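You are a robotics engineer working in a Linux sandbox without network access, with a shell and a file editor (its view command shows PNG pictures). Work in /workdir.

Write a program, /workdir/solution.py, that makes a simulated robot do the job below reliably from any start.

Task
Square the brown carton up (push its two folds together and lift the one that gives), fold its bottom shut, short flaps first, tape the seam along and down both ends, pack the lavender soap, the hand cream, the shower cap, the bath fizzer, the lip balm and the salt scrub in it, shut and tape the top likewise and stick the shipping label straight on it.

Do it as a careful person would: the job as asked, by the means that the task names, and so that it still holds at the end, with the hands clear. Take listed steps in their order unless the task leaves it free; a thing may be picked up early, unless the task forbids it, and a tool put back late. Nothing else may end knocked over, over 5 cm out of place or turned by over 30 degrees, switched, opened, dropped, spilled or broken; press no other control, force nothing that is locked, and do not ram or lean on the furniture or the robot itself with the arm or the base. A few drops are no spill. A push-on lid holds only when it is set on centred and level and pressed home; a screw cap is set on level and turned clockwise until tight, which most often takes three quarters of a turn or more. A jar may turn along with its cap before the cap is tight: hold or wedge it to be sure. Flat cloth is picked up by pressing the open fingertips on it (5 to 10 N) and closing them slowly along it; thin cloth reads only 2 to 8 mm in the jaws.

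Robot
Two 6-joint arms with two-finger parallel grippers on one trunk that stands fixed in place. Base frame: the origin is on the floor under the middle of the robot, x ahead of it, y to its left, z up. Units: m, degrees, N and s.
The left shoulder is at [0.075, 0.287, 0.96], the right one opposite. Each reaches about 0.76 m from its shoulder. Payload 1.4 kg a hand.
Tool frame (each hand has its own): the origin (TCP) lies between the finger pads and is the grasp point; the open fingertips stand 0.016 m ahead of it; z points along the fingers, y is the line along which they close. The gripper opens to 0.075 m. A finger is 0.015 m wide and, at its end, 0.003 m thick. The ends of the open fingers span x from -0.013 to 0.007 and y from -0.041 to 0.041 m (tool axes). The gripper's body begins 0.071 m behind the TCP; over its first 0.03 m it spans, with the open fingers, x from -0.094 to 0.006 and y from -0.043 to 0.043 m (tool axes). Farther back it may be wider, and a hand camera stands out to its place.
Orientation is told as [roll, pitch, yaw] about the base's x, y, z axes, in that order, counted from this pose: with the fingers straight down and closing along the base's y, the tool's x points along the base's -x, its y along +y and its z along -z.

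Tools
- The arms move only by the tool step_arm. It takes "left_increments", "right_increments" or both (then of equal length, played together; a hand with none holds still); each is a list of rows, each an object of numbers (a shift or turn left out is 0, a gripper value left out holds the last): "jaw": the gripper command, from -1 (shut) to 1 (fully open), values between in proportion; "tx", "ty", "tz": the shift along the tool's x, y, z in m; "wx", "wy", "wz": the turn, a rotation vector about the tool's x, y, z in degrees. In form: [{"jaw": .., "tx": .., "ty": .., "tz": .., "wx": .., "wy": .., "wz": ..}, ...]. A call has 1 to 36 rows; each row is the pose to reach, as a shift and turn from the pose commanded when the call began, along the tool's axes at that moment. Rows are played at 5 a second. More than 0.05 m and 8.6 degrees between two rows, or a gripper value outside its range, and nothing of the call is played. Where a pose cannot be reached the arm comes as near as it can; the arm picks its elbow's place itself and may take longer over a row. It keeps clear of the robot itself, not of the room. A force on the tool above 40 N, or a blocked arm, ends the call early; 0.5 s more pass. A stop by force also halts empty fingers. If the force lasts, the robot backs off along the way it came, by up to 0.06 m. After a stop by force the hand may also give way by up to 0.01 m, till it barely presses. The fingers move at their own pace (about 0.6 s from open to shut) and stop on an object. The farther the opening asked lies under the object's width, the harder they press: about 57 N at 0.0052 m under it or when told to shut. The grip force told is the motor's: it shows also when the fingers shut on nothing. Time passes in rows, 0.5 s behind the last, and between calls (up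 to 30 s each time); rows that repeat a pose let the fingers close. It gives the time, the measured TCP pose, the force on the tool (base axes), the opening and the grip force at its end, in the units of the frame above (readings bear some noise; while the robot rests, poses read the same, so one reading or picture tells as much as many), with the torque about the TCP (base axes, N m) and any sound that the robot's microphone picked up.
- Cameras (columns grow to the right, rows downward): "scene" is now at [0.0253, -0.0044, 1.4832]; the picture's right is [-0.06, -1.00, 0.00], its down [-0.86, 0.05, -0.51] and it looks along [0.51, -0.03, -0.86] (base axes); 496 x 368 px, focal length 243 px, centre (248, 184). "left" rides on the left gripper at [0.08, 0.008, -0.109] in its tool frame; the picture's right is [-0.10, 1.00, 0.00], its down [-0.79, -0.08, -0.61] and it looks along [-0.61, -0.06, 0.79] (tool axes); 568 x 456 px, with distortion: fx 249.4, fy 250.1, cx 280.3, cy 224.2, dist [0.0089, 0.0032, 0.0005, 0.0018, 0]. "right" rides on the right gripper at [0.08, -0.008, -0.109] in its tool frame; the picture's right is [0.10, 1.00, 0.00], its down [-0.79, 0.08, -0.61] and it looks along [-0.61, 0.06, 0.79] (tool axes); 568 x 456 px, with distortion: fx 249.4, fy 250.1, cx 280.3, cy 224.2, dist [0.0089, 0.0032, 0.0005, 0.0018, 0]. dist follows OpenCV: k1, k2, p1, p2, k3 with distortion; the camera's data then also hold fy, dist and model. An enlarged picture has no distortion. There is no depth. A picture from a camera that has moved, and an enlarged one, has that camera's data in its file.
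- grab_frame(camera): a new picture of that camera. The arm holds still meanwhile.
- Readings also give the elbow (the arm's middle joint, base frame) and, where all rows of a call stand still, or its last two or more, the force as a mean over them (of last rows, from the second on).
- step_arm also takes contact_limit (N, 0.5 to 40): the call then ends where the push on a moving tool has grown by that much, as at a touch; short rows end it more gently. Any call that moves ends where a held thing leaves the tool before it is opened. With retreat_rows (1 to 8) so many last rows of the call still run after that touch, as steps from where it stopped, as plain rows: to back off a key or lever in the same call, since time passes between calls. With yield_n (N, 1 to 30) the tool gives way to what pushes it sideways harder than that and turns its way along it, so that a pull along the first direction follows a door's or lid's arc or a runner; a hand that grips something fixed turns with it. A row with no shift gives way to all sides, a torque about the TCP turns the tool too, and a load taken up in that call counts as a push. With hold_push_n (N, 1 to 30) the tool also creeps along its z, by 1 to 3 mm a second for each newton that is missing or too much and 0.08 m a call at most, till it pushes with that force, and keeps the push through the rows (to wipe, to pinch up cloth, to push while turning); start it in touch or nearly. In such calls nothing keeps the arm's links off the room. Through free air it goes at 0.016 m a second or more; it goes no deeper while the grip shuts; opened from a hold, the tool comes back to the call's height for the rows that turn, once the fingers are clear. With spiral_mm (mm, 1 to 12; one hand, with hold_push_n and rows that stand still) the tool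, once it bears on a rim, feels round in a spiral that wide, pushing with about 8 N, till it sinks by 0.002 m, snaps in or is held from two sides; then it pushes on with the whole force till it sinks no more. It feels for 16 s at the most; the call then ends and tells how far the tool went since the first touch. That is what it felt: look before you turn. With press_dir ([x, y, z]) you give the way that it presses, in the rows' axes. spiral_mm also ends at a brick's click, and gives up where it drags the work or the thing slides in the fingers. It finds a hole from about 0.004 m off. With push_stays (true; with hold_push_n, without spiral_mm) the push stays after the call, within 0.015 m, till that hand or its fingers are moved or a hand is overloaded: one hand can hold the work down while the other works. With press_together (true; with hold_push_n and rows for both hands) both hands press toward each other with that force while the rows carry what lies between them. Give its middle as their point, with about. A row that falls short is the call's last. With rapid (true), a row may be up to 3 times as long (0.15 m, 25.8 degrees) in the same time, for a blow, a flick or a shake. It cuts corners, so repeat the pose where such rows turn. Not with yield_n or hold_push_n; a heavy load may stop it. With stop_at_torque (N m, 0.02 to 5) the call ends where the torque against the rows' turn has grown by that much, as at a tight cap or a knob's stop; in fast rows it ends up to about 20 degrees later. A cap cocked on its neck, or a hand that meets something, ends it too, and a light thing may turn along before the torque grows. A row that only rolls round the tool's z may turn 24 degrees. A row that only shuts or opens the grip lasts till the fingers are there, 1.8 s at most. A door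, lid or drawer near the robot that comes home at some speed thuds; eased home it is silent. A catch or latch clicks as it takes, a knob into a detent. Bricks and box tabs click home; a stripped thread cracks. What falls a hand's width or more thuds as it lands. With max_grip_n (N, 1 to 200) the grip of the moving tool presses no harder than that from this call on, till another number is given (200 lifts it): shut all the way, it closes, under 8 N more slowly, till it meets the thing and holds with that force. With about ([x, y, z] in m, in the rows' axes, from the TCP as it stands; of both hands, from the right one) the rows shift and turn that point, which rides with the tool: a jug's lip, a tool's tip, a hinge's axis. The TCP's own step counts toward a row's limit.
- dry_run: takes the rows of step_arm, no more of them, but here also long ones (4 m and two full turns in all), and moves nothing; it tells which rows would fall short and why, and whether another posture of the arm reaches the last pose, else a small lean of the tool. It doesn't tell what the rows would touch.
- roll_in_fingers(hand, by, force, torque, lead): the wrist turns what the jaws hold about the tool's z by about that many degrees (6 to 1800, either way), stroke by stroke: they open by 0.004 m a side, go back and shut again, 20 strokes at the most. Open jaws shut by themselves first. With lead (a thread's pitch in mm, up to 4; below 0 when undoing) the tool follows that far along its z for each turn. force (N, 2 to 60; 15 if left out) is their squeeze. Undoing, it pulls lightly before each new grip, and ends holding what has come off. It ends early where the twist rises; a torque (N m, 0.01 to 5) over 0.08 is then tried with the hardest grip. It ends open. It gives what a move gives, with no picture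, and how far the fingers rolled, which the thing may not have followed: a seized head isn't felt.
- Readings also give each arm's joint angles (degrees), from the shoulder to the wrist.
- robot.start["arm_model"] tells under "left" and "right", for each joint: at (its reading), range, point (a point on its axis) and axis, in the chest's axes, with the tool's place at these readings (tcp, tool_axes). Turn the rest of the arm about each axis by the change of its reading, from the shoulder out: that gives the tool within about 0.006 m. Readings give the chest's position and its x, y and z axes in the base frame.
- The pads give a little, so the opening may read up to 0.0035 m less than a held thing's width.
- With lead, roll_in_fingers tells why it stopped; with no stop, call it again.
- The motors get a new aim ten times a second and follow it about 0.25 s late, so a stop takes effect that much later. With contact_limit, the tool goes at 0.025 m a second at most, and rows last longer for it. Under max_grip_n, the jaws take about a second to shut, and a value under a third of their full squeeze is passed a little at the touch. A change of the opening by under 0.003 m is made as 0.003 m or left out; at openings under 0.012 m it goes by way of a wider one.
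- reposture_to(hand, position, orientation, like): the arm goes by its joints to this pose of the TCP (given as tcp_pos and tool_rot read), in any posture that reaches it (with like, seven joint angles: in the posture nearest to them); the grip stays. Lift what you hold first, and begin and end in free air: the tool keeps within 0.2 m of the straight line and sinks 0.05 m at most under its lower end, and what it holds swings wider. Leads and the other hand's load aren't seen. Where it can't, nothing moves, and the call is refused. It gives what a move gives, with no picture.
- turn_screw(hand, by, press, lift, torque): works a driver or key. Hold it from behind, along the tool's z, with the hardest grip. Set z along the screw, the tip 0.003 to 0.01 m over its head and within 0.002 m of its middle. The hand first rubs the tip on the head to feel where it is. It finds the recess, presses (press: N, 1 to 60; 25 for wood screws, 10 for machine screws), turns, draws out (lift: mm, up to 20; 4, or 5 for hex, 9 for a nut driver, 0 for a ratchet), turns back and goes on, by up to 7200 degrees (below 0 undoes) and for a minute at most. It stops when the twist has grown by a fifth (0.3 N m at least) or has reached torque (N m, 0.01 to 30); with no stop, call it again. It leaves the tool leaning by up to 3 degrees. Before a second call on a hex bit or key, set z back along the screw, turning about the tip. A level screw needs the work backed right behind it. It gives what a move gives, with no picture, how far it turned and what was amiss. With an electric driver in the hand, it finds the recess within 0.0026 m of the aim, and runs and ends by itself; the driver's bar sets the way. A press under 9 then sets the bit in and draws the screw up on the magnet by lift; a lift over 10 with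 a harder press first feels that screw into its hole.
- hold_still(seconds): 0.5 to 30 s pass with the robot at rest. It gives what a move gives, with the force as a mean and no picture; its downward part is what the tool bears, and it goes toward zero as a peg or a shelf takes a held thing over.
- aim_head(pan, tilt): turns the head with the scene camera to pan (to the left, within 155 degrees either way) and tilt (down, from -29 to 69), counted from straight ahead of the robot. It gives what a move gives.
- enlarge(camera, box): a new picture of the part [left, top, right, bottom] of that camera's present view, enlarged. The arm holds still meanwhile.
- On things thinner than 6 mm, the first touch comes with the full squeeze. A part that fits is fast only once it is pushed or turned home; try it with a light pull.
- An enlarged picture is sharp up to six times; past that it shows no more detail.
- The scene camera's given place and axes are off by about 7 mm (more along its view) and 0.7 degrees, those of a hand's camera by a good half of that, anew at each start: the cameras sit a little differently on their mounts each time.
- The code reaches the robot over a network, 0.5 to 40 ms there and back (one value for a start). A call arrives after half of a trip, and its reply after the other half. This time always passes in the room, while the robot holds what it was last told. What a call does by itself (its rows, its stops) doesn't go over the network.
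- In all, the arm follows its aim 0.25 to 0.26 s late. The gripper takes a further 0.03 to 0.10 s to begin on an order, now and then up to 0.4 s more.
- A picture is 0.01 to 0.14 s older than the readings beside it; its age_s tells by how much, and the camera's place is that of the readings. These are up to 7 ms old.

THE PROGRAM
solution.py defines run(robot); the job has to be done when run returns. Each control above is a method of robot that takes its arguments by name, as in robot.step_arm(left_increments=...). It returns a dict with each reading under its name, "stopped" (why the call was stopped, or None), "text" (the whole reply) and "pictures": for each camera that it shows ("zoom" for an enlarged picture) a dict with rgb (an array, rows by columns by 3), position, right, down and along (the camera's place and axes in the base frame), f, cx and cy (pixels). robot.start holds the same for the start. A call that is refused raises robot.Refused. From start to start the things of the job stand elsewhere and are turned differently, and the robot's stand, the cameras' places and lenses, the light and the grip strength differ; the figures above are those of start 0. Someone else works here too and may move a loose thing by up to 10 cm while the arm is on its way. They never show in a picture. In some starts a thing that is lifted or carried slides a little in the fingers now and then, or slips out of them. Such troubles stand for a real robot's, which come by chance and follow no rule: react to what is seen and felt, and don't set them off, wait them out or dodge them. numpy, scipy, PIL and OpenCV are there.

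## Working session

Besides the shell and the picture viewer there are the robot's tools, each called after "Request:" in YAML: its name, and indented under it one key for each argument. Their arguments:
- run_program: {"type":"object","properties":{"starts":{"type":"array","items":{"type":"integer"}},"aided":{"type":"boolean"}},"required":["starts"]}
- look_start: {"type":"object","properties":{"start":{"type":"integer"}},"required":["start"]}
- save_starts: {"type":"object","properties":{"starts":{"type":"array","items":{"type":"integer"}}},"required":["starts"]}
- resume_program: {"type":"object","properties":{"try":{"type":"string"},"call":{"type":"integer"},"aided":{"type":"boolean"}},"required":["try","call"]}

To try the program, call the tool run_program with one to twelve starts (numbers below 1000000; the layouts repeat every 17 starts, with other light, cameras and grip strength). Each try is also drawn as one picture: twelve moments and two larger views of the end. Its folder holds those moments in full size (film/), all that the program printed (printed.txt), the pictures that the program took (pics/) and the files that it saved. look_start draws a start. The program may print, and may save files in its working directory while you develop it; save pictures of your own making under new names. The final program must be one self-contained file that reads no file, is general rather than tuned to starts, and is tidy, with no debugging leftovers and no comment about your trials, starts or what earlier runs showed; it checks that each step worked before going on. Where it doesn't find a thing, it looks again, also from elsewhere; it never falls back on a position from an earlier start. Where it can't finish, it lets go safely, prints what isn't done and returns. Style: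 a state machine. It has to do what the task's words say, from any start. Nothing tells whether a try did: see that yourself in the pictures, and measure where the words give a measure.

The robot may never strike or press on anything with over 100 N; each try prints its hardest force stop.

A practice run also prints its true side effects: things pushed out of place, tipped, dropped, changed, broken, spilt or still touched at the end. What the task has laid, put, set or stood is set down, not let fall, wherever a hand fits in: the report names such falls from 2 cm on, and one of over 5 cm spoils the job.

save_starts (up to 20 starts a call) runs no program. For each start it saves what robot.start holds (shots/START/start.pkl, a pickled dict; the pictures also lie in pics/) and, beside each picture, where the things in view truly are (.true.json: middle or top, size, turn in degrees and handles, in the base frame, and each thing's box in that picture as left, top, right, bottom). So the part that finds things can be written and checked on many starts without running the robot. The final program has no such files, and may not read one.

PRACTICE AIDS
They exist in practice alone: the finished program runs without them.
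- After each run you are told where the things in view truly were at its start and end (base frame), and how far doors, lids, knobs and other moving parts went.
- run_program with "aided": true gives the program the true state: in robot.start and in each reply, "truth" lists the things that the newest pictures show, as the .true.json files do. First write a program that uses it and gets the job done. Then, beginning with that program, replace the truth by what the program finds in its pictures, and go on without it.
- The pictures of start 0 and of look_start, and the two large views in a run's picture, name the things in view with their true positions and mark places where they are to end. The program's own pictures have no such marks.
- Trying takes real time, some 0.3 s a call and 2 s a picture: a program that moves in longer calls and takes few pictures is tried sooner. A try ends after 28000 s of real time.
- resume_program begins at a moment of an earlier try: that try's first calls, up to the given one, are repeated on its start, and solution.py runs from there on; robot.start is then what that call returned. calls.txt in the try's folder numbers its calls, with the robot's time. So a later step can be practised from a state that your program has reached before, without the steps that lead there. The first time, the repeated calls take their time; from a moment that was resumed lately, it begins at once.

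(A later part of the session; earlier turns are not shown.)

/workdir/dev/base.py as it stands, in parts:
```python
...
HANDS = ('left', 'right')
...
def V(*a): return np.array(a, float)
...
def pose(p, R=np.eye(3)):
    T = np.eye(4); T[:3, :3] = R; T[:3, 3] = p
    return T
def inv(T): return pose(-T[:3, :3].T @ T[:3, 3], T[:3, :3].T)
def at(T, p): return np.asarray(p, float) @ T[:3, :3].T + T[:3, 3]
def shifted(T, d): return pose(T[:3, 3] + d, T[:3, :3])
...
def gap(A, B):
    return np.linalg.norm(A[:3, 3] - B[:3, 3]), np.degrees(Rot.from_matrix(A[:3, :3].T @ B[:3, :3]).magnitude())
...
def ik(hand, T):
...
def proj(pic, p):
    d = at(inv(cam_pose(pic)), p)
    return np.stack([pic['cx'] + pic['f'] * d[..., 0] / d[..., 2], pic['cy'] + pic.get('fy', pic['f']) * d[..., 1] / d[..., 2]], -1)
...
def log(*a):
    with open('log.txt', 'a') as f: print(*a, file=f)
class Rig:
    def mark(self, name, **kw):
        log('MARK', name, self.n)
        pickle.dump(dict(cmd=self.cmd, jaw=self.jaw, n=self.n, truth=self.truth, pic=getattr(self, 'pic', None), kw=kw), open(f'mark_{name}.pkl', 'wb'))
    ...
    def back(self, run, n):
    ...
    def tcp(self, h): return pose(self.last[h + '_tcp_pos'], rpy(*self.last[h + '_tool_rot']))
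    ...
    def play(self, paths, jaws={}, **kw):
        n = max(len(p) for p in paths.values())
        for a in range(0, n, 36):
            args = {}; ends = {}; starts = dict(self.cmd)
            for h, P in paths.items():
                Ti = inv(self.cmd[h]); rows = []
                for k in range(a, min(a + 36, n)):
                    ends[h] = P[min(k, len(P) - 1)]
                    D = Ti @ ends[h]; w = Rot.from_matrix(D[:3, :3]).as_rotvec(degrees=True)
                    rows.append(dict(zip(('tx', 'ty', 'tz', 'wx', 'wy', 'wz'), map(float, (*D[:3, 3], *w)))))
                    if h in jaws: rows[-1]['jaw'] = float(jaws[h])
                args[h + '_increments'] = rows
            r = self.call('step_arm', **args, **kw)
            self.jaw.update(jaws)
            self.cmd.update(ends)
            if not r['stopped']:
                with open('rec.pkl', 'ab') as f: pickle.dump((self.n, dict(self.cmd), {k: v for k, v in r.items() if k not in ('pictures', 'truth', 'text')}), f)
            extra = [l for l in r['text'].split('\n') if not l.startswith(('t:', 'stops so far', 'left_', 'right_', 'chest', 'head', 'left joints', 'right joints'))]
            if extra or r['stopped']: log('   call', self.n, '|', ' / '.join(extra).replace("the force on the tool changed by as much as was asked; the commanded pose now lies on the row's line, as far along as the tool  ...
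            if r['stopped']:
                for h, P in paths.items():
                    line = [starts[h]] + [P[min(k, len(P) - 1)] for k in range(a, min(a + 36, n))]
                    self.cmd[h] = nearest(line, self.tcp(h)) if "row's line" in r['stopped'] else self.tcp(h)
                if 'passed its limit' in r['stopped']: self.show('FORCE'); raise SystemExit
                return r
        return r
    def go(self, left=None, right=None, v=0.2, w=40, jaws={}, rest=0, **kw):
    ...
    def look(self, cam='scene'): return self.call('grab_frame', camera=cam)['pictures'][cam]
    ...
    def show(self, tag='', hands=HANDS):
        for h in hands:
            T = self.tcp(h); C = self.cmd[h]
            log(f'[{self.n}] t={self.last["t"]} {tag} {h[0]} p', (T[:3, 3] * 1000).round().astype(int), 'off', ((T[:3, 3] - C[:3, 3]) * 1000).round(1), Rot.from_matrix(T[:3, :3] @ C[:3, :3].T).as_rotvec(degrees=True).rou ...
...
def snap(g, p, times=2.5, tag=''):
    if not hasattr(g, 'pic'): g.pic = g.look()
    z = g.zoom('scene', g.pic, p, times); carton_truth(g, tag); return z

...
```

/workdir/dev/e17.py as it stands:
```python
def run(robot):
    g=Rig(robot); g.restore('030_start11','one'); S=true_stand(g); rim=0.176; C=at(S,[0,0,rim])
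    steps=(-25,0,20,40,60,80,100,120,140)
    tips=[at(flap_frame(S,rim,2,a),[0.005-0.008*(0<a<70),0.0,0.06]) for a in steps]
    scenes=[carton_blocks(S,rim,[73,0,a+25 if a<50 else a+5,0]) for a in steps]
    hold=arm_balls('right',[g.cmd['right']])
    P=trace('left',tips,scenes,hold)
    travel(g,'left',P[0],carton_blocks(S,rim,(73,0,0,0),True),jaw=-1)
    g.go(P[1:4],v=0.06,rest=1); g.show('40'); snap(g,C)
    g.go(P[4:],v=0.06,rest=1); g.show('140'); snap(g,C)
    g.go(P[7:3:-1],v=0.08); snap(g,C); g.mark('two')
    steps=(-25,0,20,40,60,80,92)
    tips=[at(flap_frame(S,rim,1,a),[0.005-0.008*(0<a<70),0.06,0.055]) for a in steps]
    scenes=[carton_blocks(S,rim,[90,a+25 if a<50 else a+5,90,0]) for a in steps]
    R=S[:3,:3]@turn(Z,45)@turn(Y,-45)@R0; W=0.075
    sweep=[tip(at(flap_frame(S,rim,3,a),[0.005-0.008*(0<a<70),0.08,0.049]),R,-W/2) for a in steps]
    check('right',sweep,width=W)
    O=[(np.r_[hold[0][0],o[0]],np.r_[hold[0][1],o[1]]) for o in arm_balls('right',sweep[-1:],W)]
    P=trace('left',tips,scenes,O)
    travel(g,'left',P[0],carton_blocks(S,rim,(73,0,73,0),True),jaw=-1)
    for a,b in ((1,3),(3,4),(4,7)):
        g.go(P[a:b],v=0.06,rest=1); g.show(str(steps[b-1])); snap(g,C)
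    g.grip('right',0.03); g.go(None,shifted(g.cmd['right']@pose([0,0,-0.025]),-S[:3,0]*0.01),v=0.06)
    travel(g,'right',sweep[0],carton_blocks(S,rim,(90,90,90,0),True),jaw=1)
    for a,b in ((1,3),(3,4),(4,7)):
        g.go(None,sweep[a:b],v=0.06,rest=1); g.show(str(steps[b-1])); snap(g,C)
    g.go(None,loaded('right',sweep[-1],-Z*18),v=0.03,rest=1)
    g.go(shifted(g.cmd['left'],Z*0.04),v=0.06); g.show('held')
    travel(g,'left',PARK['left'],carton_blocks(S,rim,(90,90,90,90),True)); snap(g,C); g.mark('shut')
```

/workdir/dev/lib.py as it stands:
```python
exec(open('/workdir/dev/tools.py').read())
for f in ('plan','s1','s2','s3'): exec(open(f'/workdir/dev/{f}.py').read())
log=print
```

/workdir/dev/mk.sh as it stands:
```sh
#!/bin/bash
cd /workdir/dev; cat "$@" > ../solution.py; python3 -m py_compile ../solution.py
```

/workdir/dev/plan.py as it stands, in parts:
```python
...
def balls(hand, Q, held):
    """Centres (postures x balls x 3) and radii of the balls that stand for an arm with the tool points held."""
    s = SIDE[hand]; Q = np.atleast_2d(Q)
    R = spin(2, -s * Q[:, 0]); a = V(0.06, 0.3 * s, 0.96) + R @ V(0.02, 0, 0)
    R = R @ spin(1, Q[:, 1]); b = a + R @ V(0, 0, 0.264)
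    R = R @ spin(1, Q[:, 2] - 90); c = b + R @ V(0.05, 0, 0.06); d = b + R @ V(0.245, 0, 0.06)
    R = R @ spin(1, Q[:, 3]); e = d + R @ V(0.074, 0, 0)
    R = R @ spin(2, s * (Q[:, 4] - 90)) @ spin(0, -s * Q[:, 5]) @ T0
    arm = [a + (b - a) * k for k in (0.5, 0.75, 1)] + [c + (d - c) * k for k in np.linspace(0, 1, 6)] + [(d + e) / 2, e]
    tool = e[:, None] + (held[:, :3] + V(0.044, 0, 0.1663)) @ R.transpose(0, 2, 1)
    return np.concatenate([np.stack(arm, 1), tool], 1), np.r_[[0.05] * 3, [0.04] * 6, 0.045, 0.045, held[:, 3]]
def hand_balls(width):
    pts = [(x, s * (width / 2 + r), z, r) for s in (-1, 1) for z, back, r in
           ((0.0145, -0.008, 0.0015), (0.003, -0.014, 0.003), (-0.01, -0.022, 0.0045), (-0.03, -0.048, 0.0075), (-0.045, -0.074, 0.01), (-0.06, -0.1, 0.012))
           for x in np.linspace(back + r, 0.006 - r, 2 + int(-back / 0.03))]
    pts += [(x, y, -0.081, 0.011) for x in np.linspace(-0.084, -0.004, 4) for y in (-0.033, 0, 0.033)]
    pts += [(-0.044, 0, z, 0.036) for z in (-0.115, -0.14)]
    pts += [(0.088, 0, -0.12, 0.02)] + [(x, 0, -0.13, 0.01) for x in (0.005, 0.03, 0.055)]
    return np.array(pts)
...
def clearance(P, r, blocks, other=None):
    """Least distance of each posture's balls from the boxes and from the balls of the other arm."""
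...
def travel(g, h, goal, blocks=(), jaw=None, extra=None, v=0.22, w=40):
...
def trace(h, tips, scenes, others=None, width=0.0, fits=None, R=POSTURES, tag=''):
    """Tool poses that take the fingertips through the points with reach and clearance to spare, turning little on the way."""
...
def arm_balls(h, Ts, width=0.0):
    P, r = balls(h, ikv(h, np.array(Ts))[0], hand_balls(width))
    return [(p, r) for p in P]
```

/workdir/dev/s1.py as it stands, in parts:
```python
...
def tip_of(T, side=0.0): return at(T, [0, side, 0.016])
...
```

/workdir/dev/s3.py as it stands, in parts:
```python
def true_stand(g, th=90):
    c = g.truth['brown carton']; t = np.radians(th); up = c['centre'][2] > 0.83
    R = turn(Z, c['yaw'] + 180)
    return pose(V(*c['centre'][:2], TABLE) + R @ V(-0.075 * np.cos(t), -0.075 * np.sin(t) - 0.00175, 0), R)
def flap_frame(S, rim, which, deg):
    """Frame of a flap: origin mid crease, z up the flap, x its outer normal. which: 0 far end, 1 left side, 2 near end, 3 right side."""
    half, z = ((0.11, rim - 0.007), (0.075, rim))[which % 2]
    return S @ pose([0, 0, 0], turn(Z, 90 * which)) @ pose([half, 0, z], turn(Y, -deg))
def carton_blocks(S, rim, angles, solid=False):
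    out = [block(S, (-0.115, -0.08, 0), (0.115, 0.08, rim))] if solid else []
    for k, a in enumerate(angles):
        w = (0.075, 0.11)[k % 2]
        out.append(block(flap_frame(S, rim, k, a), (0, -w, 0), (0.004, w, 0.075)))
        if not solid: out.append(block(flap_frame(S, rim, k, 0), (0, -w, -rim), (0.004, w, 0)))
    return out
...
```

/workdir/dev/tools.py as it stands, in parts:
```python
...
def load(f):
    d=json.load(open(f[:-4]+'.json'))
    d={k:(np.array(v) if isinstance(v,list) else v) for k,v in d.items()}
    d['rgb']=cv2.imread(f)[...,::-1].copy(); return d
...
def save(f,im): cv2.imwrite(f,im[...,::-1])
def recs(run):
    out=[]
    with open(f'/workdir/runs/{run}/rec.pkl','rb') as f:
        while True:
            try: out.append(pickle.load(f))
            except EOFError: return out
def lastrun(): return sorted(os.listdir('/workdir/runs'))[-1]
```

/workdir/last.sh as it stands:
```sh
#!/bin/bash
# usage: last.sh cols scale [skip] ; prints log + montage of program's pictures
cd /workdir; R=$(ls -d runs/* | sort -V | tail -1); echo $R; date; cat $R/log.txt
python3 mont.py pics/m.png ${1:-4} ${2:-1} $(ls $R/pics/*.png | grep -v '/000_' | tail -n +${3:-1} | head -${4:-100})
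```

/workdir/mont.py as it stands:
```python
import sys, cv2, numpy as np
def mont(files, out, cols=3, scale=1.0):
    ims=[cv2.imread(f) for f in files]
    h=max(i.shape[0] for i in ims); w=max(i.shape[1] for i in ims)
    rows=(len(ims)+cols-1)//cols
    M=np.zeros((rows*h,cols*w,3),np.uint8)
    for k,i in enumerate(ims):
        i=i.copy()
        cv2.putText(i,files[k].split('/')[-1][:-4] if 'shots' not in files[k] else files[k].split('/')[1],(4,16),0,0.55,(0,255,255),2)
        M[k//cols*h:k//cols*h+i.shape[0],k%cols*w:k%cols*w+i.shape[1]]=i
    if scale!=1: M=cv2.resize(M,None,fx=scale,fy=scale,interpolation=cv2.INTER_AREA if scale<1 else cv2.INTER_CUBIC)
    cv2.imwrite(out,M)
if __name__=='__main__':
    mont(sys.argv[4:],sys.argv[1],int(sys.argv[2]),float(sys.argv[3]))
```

```bash
cd /workdir/dev; cat > k6.py <<'E'
exec(open('/workdir/dev/lib.py').read())
D=pickle.load(open(f'/workdir/runs/{lastrun()}/dry.pkl','rb')); print(len(D)); 
print([d[-1][:400] for d in D if 'other arm' in d[-1]][:2]); print([d[-1][:300] for d in D if 'other arm' not in d[-1]][:2])
for lo in range(0,70,5):
    s=[('other arm' in d[-1]) for d in D if lo<=d[4]*1000<lo+5]; print(lo,len(s),sum(s))
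for d in D:
    if 'other arm' in d[-1] and d[4]>0.012:
        A,ra=balls('left',d[2],hand_balls(d[3])); B,rb=balls('right',d[0],hand_balls(d[1]))
        M=np.linalg.norm(A[0][:,None]-B[0],axis=-1)-ra[:,None]-rb; i,j=np.unravel_index(M.argmin(),M.shape)
        f=lambda i,w: f'arm{i}' if i<11 else str((hand_balls(w)[i-11,:3]*1000).round())
        print(round(d[4]*1000),f(i,d[3]),f(j,d[1]))
E
python3 k6.py; grep -v travel ../runs/$(ls ../runs | tail -1)/log.txt | head
```

```text
240
['left hand would fall short: row 6 (row 6: the arm would meet the other arm; short by 0.006 m and 1.0 degrees; no clear posture reaches the last pose from here; it does with the tool turned by [-9.0, 4.0, -11.0] degrees about the base axes)', 'left hand would fall short: row 6 (row 6: the arm would meet the other arm; short by 0.017 m and 2.0 degrees; no clear posture reaches the last pose from here; it does with the tool turned by [-9.0, -10.0, -7.0] degrees about the base axes)']
['every row is in reach', 'every row is in reach']
0 24 6
5 20 2
10 21 2
15 18 1
20 24 0
25 19 1
30 11 0
35 14 0
40 11 0
45 13 1
50 21 1
55 14 0
60 19 0
65 11 0
50 [-68. -50. -60.] arm10
47 [ -6. -50. -60.] [-88.  12. -60.]
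19 [ -4. -33. -81.] [-7.  2. 14.]
12 [-64.  48. -45.] [ -4.  33. -81.]
14 [ -7. -39.  14.] [-88. -50. -60.]
26 [ -4. -48. -45.] arm10
```

```bash
cd /workdir/dev; cat > k7.py <<'E'
exec(open('/workdir/dev/lib.py').read())
def pairs(ql,wl,qr,wr):
    A,ra=balls('left',ql,hand_balls(wl)); B,rb=balls('right',qr,hand_balls(wr))
    M=np.linalg.norm(A[0][:,None]-B[0],axis=-1)-ra[:,None]-rb; i,j=np.unravel_index(M.argmin(),M.shape)
    f=lambda i,w: f'arm{i}' if i<11 else str((hand_balls(w)[i-11,:3]*1000).round())
    return round(M.min()*1000),f(i,wl),f(j,wr)
for n,cmd,r in recs('031_start11')[:2]:
    q={h:np.delete(r[h+'_joint angles'],2) for h in HANDS}
    print(n,q['left'],ik('left',cmd['left'])[0],pairs(q['left'],0,q['right'],0),pairs(ik('left',cmd['left'])[0],0,q['right'],0))
    print(cmd['left'],r['left_tcp_pos'])
D=pickle.load(open(f'/workdir/runs/032_start11/dry.pkl','rb'))
for d in D:
    if 'other arm' in d[-1] and d[4]>0.02: print(d[5],d[-1][:200])
E
python3 k7.py
```

```text
88 [ 72.1   2.7 110.8  36.7  97.1 -23.6] [ 72.5028   4.8014 110.0826  37.0259  98.5663 -23.476 ] (81, '[-84.  33. -81.]', '[  88.    0. -120.]') (81, '[-84.  33. -81.]', '[  88.    0. -120.]')
[[ 0.124   0.9514  0.2821  0.2099]
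 [ 0.9168 -0.0011 -0.3993 -0.0355]
 [-0.3795  0.3081 -0.8724  0.9474]
 [ 0.      0.      0.      1.    ]] [0.2082, -0.0343, 0.9552]
89 [ 71.1  13.4  93.8  52.3 100.  -53.4] [ 71.1671  19.7292  85.9529  58.9952 103.0109 -65.5906] (63, '[-31.  33. -81.]', '[  88.    0. -120.]') (45, '[ -4.  33. -81.]', '[  88.    0. -120.]')
[[ 0.6936  0.6567  0.2962  0.2627]
 [ 0.7149 -0.678  -0.171  -0.0574]
 [ 0.0885  0.3304 -0.9397  0.9763]
 [ 0.      0.      0.      1.    ]] [0.2466, -0.0475, 0.9757]
6 left hand would fall short: row 6 (row 6: the arm would meet the other arm; short by 0.006 m and 1.0 degrees; no clear posture reaches the last pose from here; it does with the tool turned by [-9.0, 4
6 left hand would fall short: row 6 (row 6: the arm would meet the other arm; short by 0.017 m and 2.0 degrees; no clear posture reaches the last pose from here; it does with the tool turned by [-9.0, -
6 left hand would fall short: row 6 (row 6: the arm would meet the other arm; short by 0.047 m and 10.0 degrees; no clear posture reaches the last pose from here; it does with the tool turned by [-16.0,
```

```bash
cd /workdir/dev; cat > k8.py <<'E'
exec(open('/workdir/dev/lib.py').read())
R={n:r for n,c,r in recs('031_start11')}
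ims=[]
for n,f in ((90,'116'),(97,'125')):
    p=load(f'/workdir/runs/031_start11/pics/{f}_zoom.png'); im=cv2.resize((255*(p['rgb']/255)**0.6).astype(np.uint8),None,fx=1.7,fy=1.7,interpolation=cv2.INTER_CUBIC)
    for h in HANDS:
        P,r=balls(h,np.delete(R[n][h+'_joint angles'],2),hand_balls(0))
        for q,rr in zip(P[0],r):
            u=proj(p,q)*1.7; d=(q-p['position'])@p['along']
            cv2.circle(im,tuple(int(v) for v in u),max(1,int(rr*p['f']/d*1.7)),(0,255,0),1)
    ims.append(im)
save('/workdir/pics/m.png',np.hstack(ims))
E
python3 k8.py
```

```text
(no output)
```

View /workdir/pics/m.png

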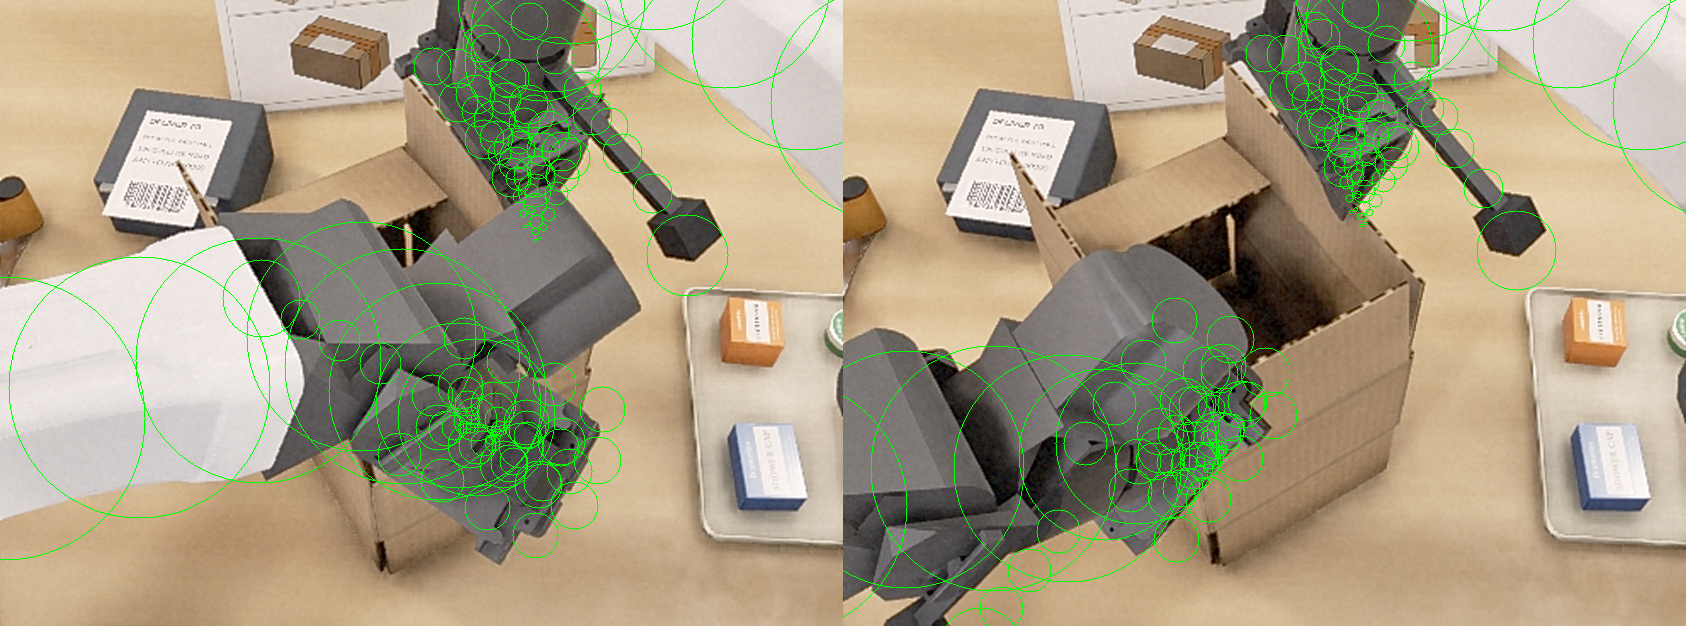

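```bash
cd /workdir/dev; python3 - <<'E'
s=open('plan.py').read()
s=s.replace("e = d + R @ V(0.074, 0, 0)\n","e = d + R @ V(0.074, 0, 0); motor = [e + R @ V(0, 0, z) for z in (0.04, 0.07)]\n")
s=s.replace("+ [(d + e) / 2, e]\n","+ [e] + motor\n").replace("[0.04] * 6, 0.045, 0.045, held","[0.04] * 5, 0.047, 0.04, 0.04, 0.04, held")
open('plan.py','w').write(s)
E
sed -i 's/i<11/i<12/; s/i-11/i-12/' k6.py k7.py; python3 k8.py; python3 k7.py | cut -c1-250 | grep '^8'; sed -i 's/{lastrun()}/032_start11/' k6.py; cat >> k6.py <<'E'
C=np.array([clearance(*balls('left',d[2],hand_balls(d[3])),[],(balls('right',d[0],hand_balls(d[1]))[0][0],balls('right',d[0],hand_balls(d[1]))[1]))[0] for d in D]); bad=np.array(['other arm' in d[-1] for d in D])
print(np.sort(C[bad]*1000).round(),np.sort(C[~bad]*1000).round()[:20])
E
python3 k6.py | tail -2
```

```text
88 [ 72.1   2.7 110.8  36.7  97.1 -23.6] [ 72.5028   4.8014 110.0826  37.0259  98.5663 -23.476 ] (54, 'arm11', 'arm2') (48, 'arm11', 'arm2')
89 [ 71.1  13.4  93.8  52.3 100.  -53.4] [ 71.1671  19.7292  85.9529  58.9952 103.0109 -65.5906] (10, 'arm11', 'arm2') (-8, 'arm11', 'arm2')
26 [-24. -48. -45.] arm11
[-41. -30. -29. -29. -27. -22. -20. -18. -17. -14. -14. -13.  -5.  12.] [-19. -19. -18. -18. -15. -14.  -8.  -8.  -6.  -4.  -1.  -1.  -0.  -0.   0.   0.   1.   1.   1.   2.]
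```

View /workdir/pics/m.png

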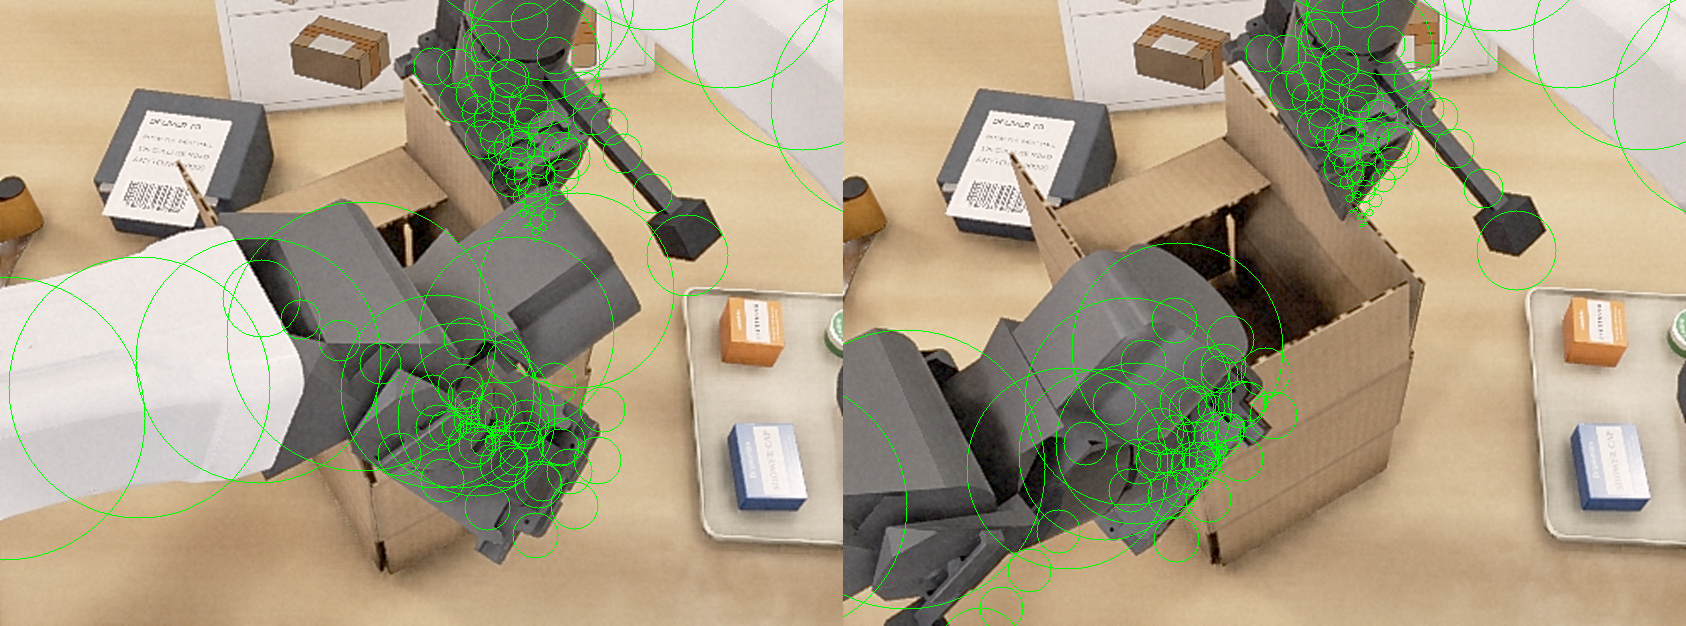

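```bash
cd /workdir/dev; sed -i 's/np.r_\[\[0.05\] \* 3,/np.r_[0.05, 0.05, 0.06,/' plan.py; python3 - <<'E'
s=open('base.py').read()
s=s.replace("            if r['stopped']:\n                for h","""            for h in paths:
                if h + ' hand out of reach' in r['text'] and np.any(np.array(gap(self.cmd[h], self.tcp(h))) > (0.005, 2)): self.cmd[h] = self.tcp(h)
            if r['stopped']:
                for h""")
open('base.py','w').write(s)
E
sed -i 's/\[0.005-0.008\*(0<a<70),0.0,0.06\]/[0.005-0.008*(0<a<70),0.025,0.06]/' e17.py; ./mk.sh base.py plan.py s1.py s2.py s3.py e17.py
```

```text
(no output)
```

Request:
resume_program:
  try: "030_start11"
  call: 87
  aided: true

```text
start 11: the program ran to its end; ended at 146 s after 27 calls; force stops 0; side effects: pc carton left bottom is still touched; pc carton back bottom is still touched; pc carton front bottom is still touched; picture: runs/033_start11/film.png
truly, at the start (base frame, m): lavender soap middle [0.336, -0.424, 0.758], turned -1.0 degrees; brown carton inside top [0.382, 0.14, 0.818], turned -79.0 degrees; hand cream middle [0.356, -0.34, 0.759], turned -7.0 degrees; shower cap middle [0.342, -0.254, 0.757], turned -1.0 degrees; bath fizzer middle [0.457, -0.262, 0.762], turned -7.0 degrees; lip balm middle [0.459, -0.347, 0.754], turned -4.0 degrees; salt scrub middle [0.441, -0.428, 0.762], turned -4.0 degrees; shipping label middle [0.589, 0.221, 0.815], turned -99.0 degrees; brown carton front bottom flap middle [0.339, 0.132, 0.742], turned to 0.0 degrees (shut 90.0, open 0.0); brown carton back bottom flap middle [0.367, -0.015, 0.751], turned to 0.0 degrees (shut 90.0, open 0.0); brown carton left bottom flap middle [0.336, 0.167, 0.748], turned to 0.0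 degrees (shut 90.0, open 0.0); brown carton right bottom flap middle [0.377, -0.049, 0.744], turned to -0.0 degrees (shut 90.0, open 0.0); gift tray middle [0.391, -0.342, 0.745], turned -4.0 degrees; brown carton back wall middle [0.454, 0.001, 0.751], turned to 178.0 degrees (shut 90.0, open 0.0); brown carton left wall middle [0.419, 0.183, 0.748], turned to 2.0 degrees (shut 90.0, open 0.0); brown carton right wall middle [0.461, -0.034, 0.744], turned to 2.0 degrees (shut 90.0, open 0.0)
truly, at the end (base frame, m): brown carton middle [0.379, 0.048, 0.866], turned -142.0 degrees; brown carton inside top [0.426, -0.012, 0.911], turned -142.0 degrees; hand cream middle [0.356, -0.34, 0.759], turned -7.0 degrees; shower cap middle [0.342, -0.254, 0.757], turned -1.0 degrees; bath fizzer middle [0.457, -0.262, 0.762], turned -7.0 degrees; lip balm middle [0.459, -0.347, 0.754], turned -4.0 degrees; shipping label middle [0.589, 0.221, 0.815], turned -99.0 degrees; brown carton left bottom flap middle [0.487, 0.034, 0.909], turned to 96.3 degrees (shut 90.0, open 0.0); brown carton front bottom flap middle [0.376, 0.05, 0.955], turned to -5.1 degrees (shut 90.0, open 0.0); brown carton back bottom flap middle [0.47, -0.059, 0.953], turned to 19.3 degrees (shut 90.0, open 0.0); brown carton left wall middle [0.516, 0.059, 0.866], turned to 92.0 degrees (shut 90.0, open 0.0); brown carton right bottom flap middle [0.369, -0.056, 0.923], turned to 75.7 degrees (shut 90.0, open 0.0); brown carton back wall middle [0.478, -0.069, 0.866], turned to 88.0 degrees (shut 90.0, open 0.0); brown carton right wall middle [0.341, -0.08, 0.866], turned to 92.0 degrees (shut 90.0, open 0.0); brown carton front top flap middle [0.379, 0.047, 0.778], turned to 1.4 degrees (shut 90.0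, open 0.0); brown carton left top flap middle [0.516, 0.058, 0.782], turned to 0.7 degrees (shut 90.0, open 0.0)
truly, parts that move: brown carton front bottom flap turns from 90 (shut) to 0 (open) degrees: 0 at the start, -5.1 to 10.2 on the way, -5.1 at the end; brown carton back bottom flap turns from 90 (shut) to 0 (open) degrees: 0 at the start, -0.6 to 19.3 on the way, 19.3 at the end; brown carton left bottom flap turns from 90 (shut) to 0 (open) degrees: 0 at the start, 0 to 96.3 on the way, 96.3 at the end; brown carton right bottom flap turns from 90 (shut) to 0 (open) degrees: -0 at the start, -0 to 143.7 on the way, 75.7 at the end; brown carton back wall turns from 90 (shut) to 0 (open) degrees: 178 at the start, 88 to 178 on the way, 88 at the end; brown carton left wall turns from 90 (shut) to 0 (open) degrees: 2 at the start, 2 to 92 on the way, 92 at the end; brown carton right wall turns from 90 (shut) to 0 (open) degrees: 2 at the start, 2 to 92 on the way, 92 at the end; brown carton left top flap turns from 90 (shut) to 0 (open) degrees: 0.7 at the start, 0.7 to 0.7 on the way, 0.7 at the end
```

```bash
cd /workdir; ./last.sh 4 0.8 2
```

```text
runs/033_start11
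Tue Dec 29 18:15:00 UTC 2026
   trace  left 6.5 [(26, 17), (28, 24), (32, 14), (24, 16), (39, 10), (39, 10), (55, 7), (61, 10), (60, 2)]
   travel left 6 0.33 [0.026  0.0168]
[89] t=111.0 40 l p [318 -51 966] off [ -6.8 -10.    7.2] [-4.6  2.  -2.6] F [-6.1  1.   3.3] M [-0.02, 0.09, -0.05] w 0.0
[89] t=111.0 40 r p [400 -55 991] off [ 5.6 -0.6  3. ] [ 0.1 -1.3 -0.2] F [ 2.4 -1.2  7.2] M [-0.13, 0.48, -0.07] w 0.0027
    :[0.348, 0.086, 0.866]y-145t90 bB=0.6 bT=1.0 bw=93.1 fB=-1.4 inside:[0.392, 0.023, 0.911]y-145t lB=72.8 lw=86.9 rB=44.9 rT=-0.0 rw=86.9
[91] t=114.0 140 l p [336 -36 891] off [ 4.9 -0.1 12.7] [-2.1 -1.5  0.3] F [1.8 1.  3.3] M [0.01, -0.03, 0.0] w 0.0
[91] t=114.0 140 r p [410 -51 991] off [15.1  3.8  3.4] [ 1.  -3.6 -0.6] F [ 1.7 -0.1  5.4] M [0.16, -0.24, -0.1] w 0.0027
    :[0.36, 0.09, 0.866]y-146t90 bB=1.5 bT=0.7 bw=92.1 fB=-1.4 fT=1.6 inside:[0.403, 0.026, 0.911]y-146t lB=72.8 rB=143.7 rT=-0.0 rw=87.9
    :[0.36, 0.09, 0.866]y-146t90 bB=1.4 bT=0.2 bw=92.2 fB=-1.4 fT=1.9 inside:[0.403, 0.027, 0.911]y-146t lB=72.8 rB=78.2 rT=-0.0 rw=87.8
MARK two 94
   check  right room [45, 45, 49, 52, 56, 58, 59] clear [131. 132. 133. 133. 133. 132. 132.]
   trace  left 0.0 [(48, 21), (53, 33), (57, 34), (58, 35), (58, 17), (57, 21), (56, 17)]
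   travel left 4 0.11 [0.0027 0.018 ]
[96] t=123.6 20 l p [289  45 979] off [-5.2  9.8  0.5] [ 0.4  1.9 -0.2] F [-3.3  3.1 -1. ] M [-0.02, -0.02, -0.03] w 0.0
[96] t=123.6 20 r p [411 -53 991] off [16.5  1.7  3.1] [ 0.3 -4.   0.2] F [ 1.4 -1.9  4. ] M [0.32, -0.51, 0.06] w 0.0027
    :[0.357, 0.084, 0.866]y-145t90 bB=2.5 bT=1.5 bw=90.9 fB=6.4 fT=1.0 inside:[0.401, 0.021, 0.911]y-145t lB=72.9 lw=89.1 rB=74.8 rw=89.1
[98] t=124.8 40 l p [293  39 966] off [-10.2  17.   -2.3] [ 2.2  3.  -0.2] F [-4.2  5.9  0.5] M [-0.03, -0.04, -0.02] w 0.0
[98] t=124.8 40 r p [413 -56 991] off [18.7 -1.3  2.9] [-0.6 -4.6  0.7] F [ 1.6 -2.4  3.7] M [0.18, -0.36, 0.17] w 0.0027
    :[0.356, 0.077, 0.866]y-144t90 bB=3.8 bw=90.0 fB=9.6 fT=0.7 inside:[0.401, 0.015, 0.911]y-144t lB=73.1 lw=90.0 rB=74.8 rT=-0.0 rw=90.0
[100] t=126.3 92 l p [307  21 938] off [-6.3 13.1  7. ] [0.9 1.6 0.1] F [-7.5 10.2 14.8] M [-0.9, -0.13, -0.39] w 0.0
[100] t=126.3 92 r p [425 -70 990] off [ 30.7 -15.1   2.5] [-4.5 -7.5  1.7] F [ 7.3 -7.9 -1.1] M [0.09, -0.45, 0.34] w 0.0027
    :[0.37, 0.054, 0.866]y-143t90 bB=9.3 bw=90.0 fB=10.2 fT=-4.8 inside:[0.417, -0.007, 0.911]y-143t lB=73.3 lw=90.0 rB=74.9 rT=-0.0 rw=90.0
   travel right 2 0.0 [0.0194 0.0034]
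[105] t=132.8 20 l p [310  11 937] off [-3.3  2.8  5.6] [-1.1  1.  -0.5] F [-0.2  0.4 -0.1] M [0.04, 0.04, -0.02] w 0.0
[105] t=132.8 20 r p [435   2 970] off [ -5.2 -14.1  -2.3] [-3.6  1.9 -2.6] F [-0.7 -2.5 12.7] M [-1.62, 0.39, -0.15] w 0.0751
    :[0.372, 0.036, 0.866]y-135t90 bB=2.6 bw=92.0 fB=0.6 fT=0.1 inside:[0.426, -0.019, 0.911]y-135t lB=72.9 lw=88.0 rB=74.8 rT=-0.0 rw=88.0
[107] t=134.0 40 l p [310  11 937] off [-3.3  2.9  5.5] [-1.1  1.  -0.5] F [ 0.8 -1.4  0.8] M [0.0, 0.05, -0.03] w 0.0
[107] t=134.0 40 r p [430   9 964] off [ -2.2 -18.6   0.7] [-4.9  0.9 -3.3] F [-0.8 -3.9 24.2] M [-2.94, 0.73, -0.16] w 0.0751
    :[0.368, 0.033, 0.866]y-135t90 bB=9.8 bw=90.3 fB=0.6 fT=0.9 inside:[0.422, -0.021, 0.911]y-135t lB=72.9 lw=89.7 rB=75.1 rT=-0.0 rw=89.7
[109] t=135.5 92 l p [310  16 936] off [-3.1  7.6  4.9] [-0.1  1.   0.1] F [-3.9  5.9  5.6] M [-0.73, -0.23, -0.28] w 0.0
[109] t=135.5 92 r p [438  33 944] off [14.2 -6.9 13.5] [-0.9 -4.9  0.1] F [ -1.5 -12.5  22.3] M [-0.56, 0.18, 0.53] w 0.0742
    :[0.376, 0.051, 0.866]y-140t90 bB=10.4 bw=90.1 fB=7.0 fT=1.7 inside:[0.426, -0.007, 0.911]y-140t lB=74.8 lT=0.7 lw=89.9 rB=74.9 rw=89.9
[112] t=139.2 held l p [308  18 971] off [-4.9 10.1 -0.3] [0.6 1.9 0.1] F [-1.5  2.7 -2. ] M [-0.03, -0.08, 0.0] w 0.0
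[112] t=139.2 held r p [433  28 925] off [29.5 13.8 26.3] [ 3.7 -9.4  2.8] F [ 1.7 -1.4 24.2] M [-1.72, 0.64, 0.76] w 0.0745
   travel left 3 0.61 [0.033  0.1385]
    :[0.379, 0.048, 0.866]y-142t90 bB=19.3 bw=88.0 fB=-5.1 fT=1.4 inside:[0.426, -0.012, 0.911]y-142t lB=96.3 lT=0.7 lw=92.0 rB=75.7 rw=92.0
MARK shut 114
```

View /workdir/pics/m.png

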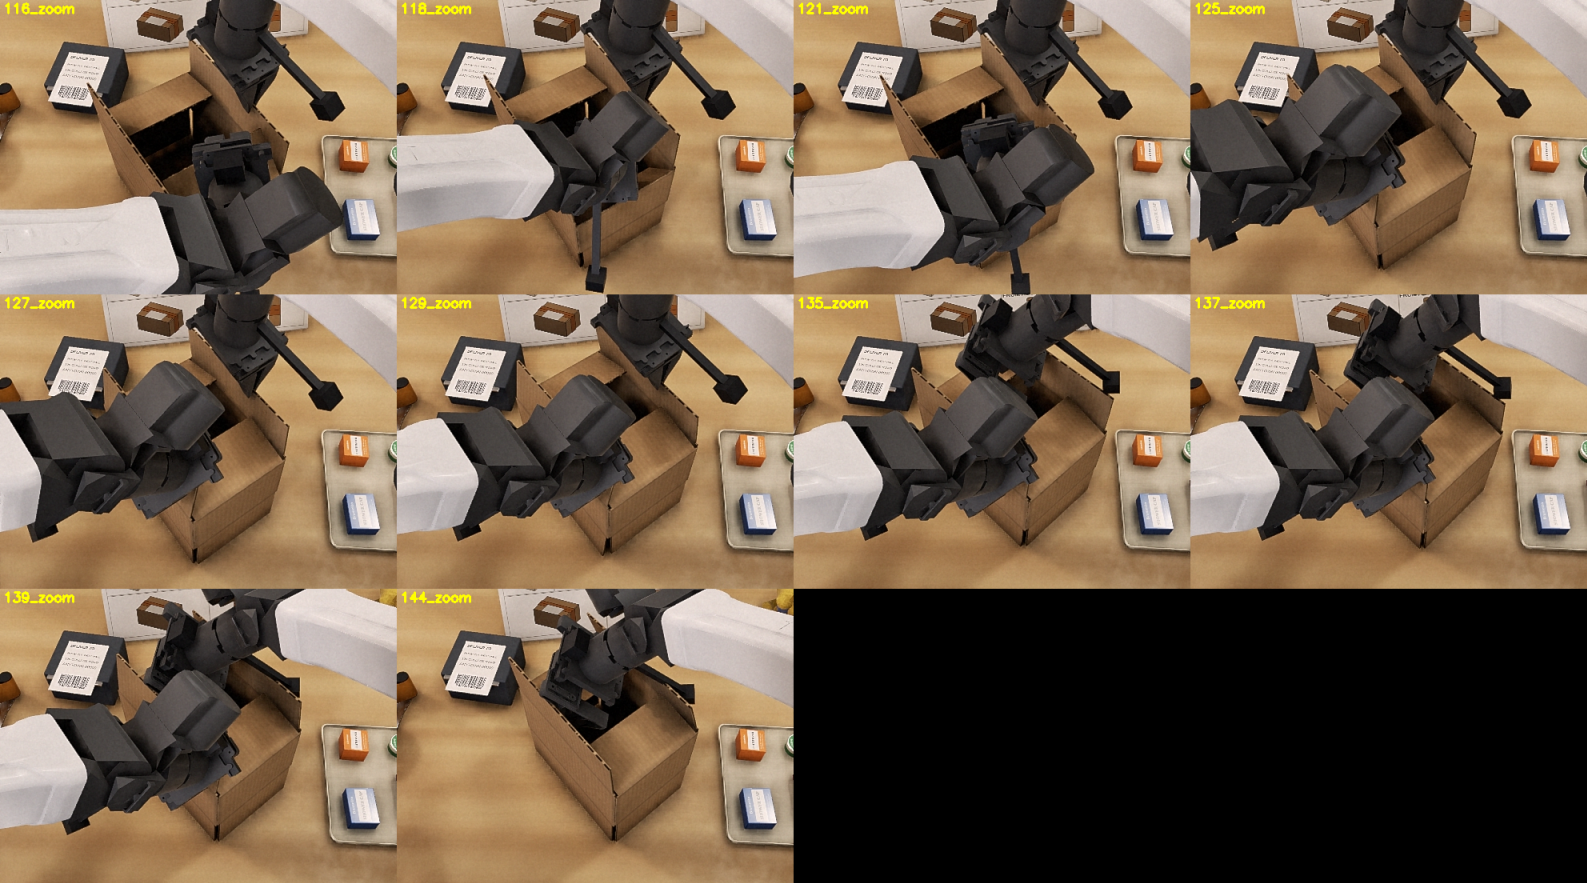

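```bash
cd /workdir/dev
cat > e19.py <<'E'
def run(robot):
    g=Rig(robot); g.back('030_start11',66); g.pic=g.look(); S=true_stand(g,73.7); rim=0.176
    S0=S@pose([0.075*np.cos(np.radians(73.7))*-1,-0.003,0]); p0=g.tcp('right')[:3,3]; C=at(S,[0,0,rim])
    def now(): return shifted(S0,(g.tcp('right')[:3,3]-p0)*V(1,1,0)*1.3)
    for k,first,y in ((0,-40,-0.035),(2,-25,0.02)):
        S=now(); steps=(first,0,20,40,60,80,100,120,140,160,180,195)
        tips=[at(flap_frame(S,rim,k,a),[0.005-0.008*(0<a<70),y*(a<70),0.06]) for a in steps]
        def angles(a): return [a,0,0,0] if k==0 else [90,0,a,0]
        scenes=[carton_blocks(S,rim,angles(a+25 if a<50 else min(a+5,160))) for a in steps]
        P=trace('left',tips[:10],scenes,arm_balls('right',[g.cmd['right']]))
        P+=[shifted(P[-1],t-tips[9]) for t in tips[10:]]
        travel(g,'left',P[0],carton_blocks(S,rim,angles(first+25),True),jaw=-1)
        for a,b in ((1,4),(4,9),(9,10),(10,11),(11,12))[:5-k//2]:
            g.go(P[a:b],v=0.06,rest=1); g.show(str(steps[b-1])); log(at(inv(now()),tip_of(g.tcp('left')))); snap(g,C)
        g.go(P[9:3:-1],v=0.08); snap(g,C)
    g.mark('two',S=now())
E
./mk.sh base.py plan.py s1.py s2.py s3.py e19.py
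```

```text
(no output)
```

Request:
resume_program:
  try: "030_start11"
  call: 66
  aided: true

```text
start 11: the program ran to its end; ended at 94 s after 7 calls; force stops 1, the hardest at 46 N; side effects: pc carton back bottom is still touched; pc carton left bottom is still touched; picture: runs/034_start11/film.png
truly, at the start (base frame, m): lavender soap middle [0.336, -0.424, 0.758], turned -1.0 degrees; brown carton inside top [0.382, 0.14, 0.818], turned -79.0 degrees; hand cream middle [0.356, -0.34, 0.759], turned -7.0 degrees; shower cap middle [0.342, -0.254, 0.757], turned -1.0 degrees; bath fizzer middle [0.457, -0.262, 0.762], turned -7.0 degrees; lip balm middle [0.459, -0.347, 0.754], turned -4.0 degrees; salt scrub middle [0.441, -0.428, 0.762], turned -4.0 degrees; shipping label middle [0.589, 0.221, 0.815], turned -99.0 degrees; brown carton front bottom flap middle [0.339, 0.132, 0.742], turned to 0.0 degrees (shut 90.0, open 0.0); brown carton back bottom flap middle [0.367, -0.015, 0.751], turned to 0.0 degrees (shut 90.0, open 0.0); brown carton left bottom flap middle [0.336, 0.167, 0.748], turned to 0.0 degrees (shut 90.0, open 0.0); brown carton right bottom flap middle [0.377, -0.049, 0.744], turned to -0.0 degrees (shut 90.0, open 0.0); gift tray middle [0.391, -0.342, 0.745], turned -4.0 degrees; brown carton back wall middle [0.454, 0.001, 0.751], turned to 178.0 degrees (shut 90.0, open 0.0); brown carton left wall middle [0.419, 0.183, 0.748], turned to 2.0 degrees (shut 90.0, open 0.0); brown carton right wall middle [0.461, -0.034, 0.744], turned to 2.0 degrees (shut 90.0, open 0.0)
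truly, at the end (base frame, m): brown carton middle [0.276, 0.017, 0.867], turned -145.0 degrees; brown carton inside top [0.32, -0.045, 0.912], turned -145.0 degrees; hand cream middle [0.356, -0.34, 0.759], turned -7.0 degrees; shower cap middle [0.342, -0.254, 0.757], turned -1.0 degrees; bath fizzer middle [0.457, -0.262, 0.762], turned -7.0 degrees; lip balm middle [0.459, -0.347, 0.754], turned -4.0 degrees; shipping label middle [0.589, 0.221, 0.815], turned -99.0 degrees; brown carton back bottom flap middle [0.406, -0.067, 0.956], turned to -3.0 degrees (shut 90.0, open 0.0); brown carton left bottom flap middle [0.426, 0.034, 0.95], turned to 13.6 degrees (shut 90.0, open 0.0); brown carton left wall middle [0.43, 0.041, 0.866], turned to 111.7 degrees (shut 90.0, open 0.0); brown carton back wall middle [0.404, -0.067, 0.867], turned to 68.3 degrees (shut 90.0, open 0.0); brown carton right bottom flap middle [0.25, -0.089, 0.953], turned to -0.0 degrees (shut 90.0, open 0.0); brown carton left top flap middle [0.43, 0.04, 0.781], turned to -0.3 degrees (shut 90.0, open 0.0); brown carton front bottom flap middle [0.276, 0.018, 0.956], turned to 0.2 degrees (shut 90.0, open 0.0); brown carton right wall middle [0.249, -0.09, 0.868], turned to 111.7 degrees (shut 90.0, open 0.0); brown carton back top flap middle [0.403, -0.066, 0.779], turned to 2.1 degrees (shut 90.0, open 0.0)
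truly, parts that move: brown carton front bottom flap turns from 90 (shut) to 0 (open) degrees: 0 at the start, 0 to 0.2 on the way, 0.2 at the end; brown carton back bottom flap turns from 90 (shut) to 0 (open) degrees: 0 at the start, -4.1 to 0.5 on the way, -3 at the end; brown carton left bottom flap turns from 90 (shut) to 0 (open) degrees: 0 at the start, 0 to 14.2 on the way, 13.6 at the end; brown carton right bottom flap turns from 90 (shut) to 0 (open) degrees: -0 at the start, -0 to -0 on the way, -0 at the end; brown carton back wall turns from 90 (shut) to 0 (open) degrees: 178 at the start, 64.8 to 178 on the way, 68.3 at the end; brown carton left wall turns from 90 (shut) to 0 (open) degrees: 2 at the start, 2 to 115.2 on the way, 111.7 at the end; brown carton right wall turns from 90 (shut) to 0 (open) degrees: 2 at the start, 2 to 115.2 on the way, 111.7 at the end; brown carton back top flap turns from 90 (shut) to 0 (open) degrees: -0 at the start, -0.3 to 2.1 on the way, 2.1 at the end
```

```bash
cd /workdir; ./last.sh 4 0.8 2 | sed 's/inside[^ ]* [^ ]* [^ ]*//'
```

```text
runs/034_start11
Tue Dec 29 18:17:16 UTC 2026
   trace  left 8.5 [(19, 20), (26, 33), (33, 28), (22, 28), (27, 10), (12, 13), (14, 14), (28, 7), (28, 3), (27, -4)]
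   travel left 2 0.0 [0.1385 0.0198]
[69] t=90.0 40 l p [483  46 962] off [19.   7.4  0.8] [ 1.2 -5.4  1.5] F [1.8 5.  1.3] M [0.02, -0.03, 0.09] w 0.0
[69] t=90.0 40 r p [395 -58 991] off [ 0.6 -2.9  3.1] [-0.4 -0.1 -0.1] F [-2.1 -3.4  6.1] M [0.49, -0.39, -0.04] w 0.0027
[ 0.0945 -0.0399  0.2134]
    :[0.315, 0.064, 0.866]y-145t90 bB=0.1 bT=0.0 bw=80.4 fB=0.2  lB=13.8 lT=0.7 lw=99.6 rB=-0.0 rw=99.6
[71] t=93.3 140 l p [456  45 908] off [ 13.4 -15.9  27.9] [-7.6 -2.4  1.2] F [ 3.7 11.8 28.1] M [-1.39, 1.34, -0.23] w 0.0
[71] t=93.3 140 r p [380 -70 991] off [-14.6 -15.3   3. ] [-2.9  3.8 -0.2] F [-4.  -9.   1.5] M [0.85, 0.5, -0.15] w 0.0035
[ 0.0991 -0.0203  0.1553]
    :[0.271, 0.021, 0.866]y-145t90 bB=-4.1 bT=-0.3 bw=64.8 fB=0.2  lB=14.2 lT=0.7 lw=115.2 rB=-0.0 rw=115.2
   call 73 | stopped in row 3 (left hand): the force on the tool passed its limit at 46 N (the readings are from after the stop); the commanded pose is now the measured one
[73] t=94.4 FORCE l p [465  38 920] off [0. 0. 0.] [0. 0. 0.] F [ 3.3  5.2 13.3] M [-0.77, 0.64, -0.18] w 0.0
[73] t=94.4 FORCE r p [379 -80 992] off [-15.4 -25.    4.6] [-4.9  4.  -0.2] F [-0.6 -6.2  1.1] M [0.84, 0.03, -0.16] w 0.0038
```

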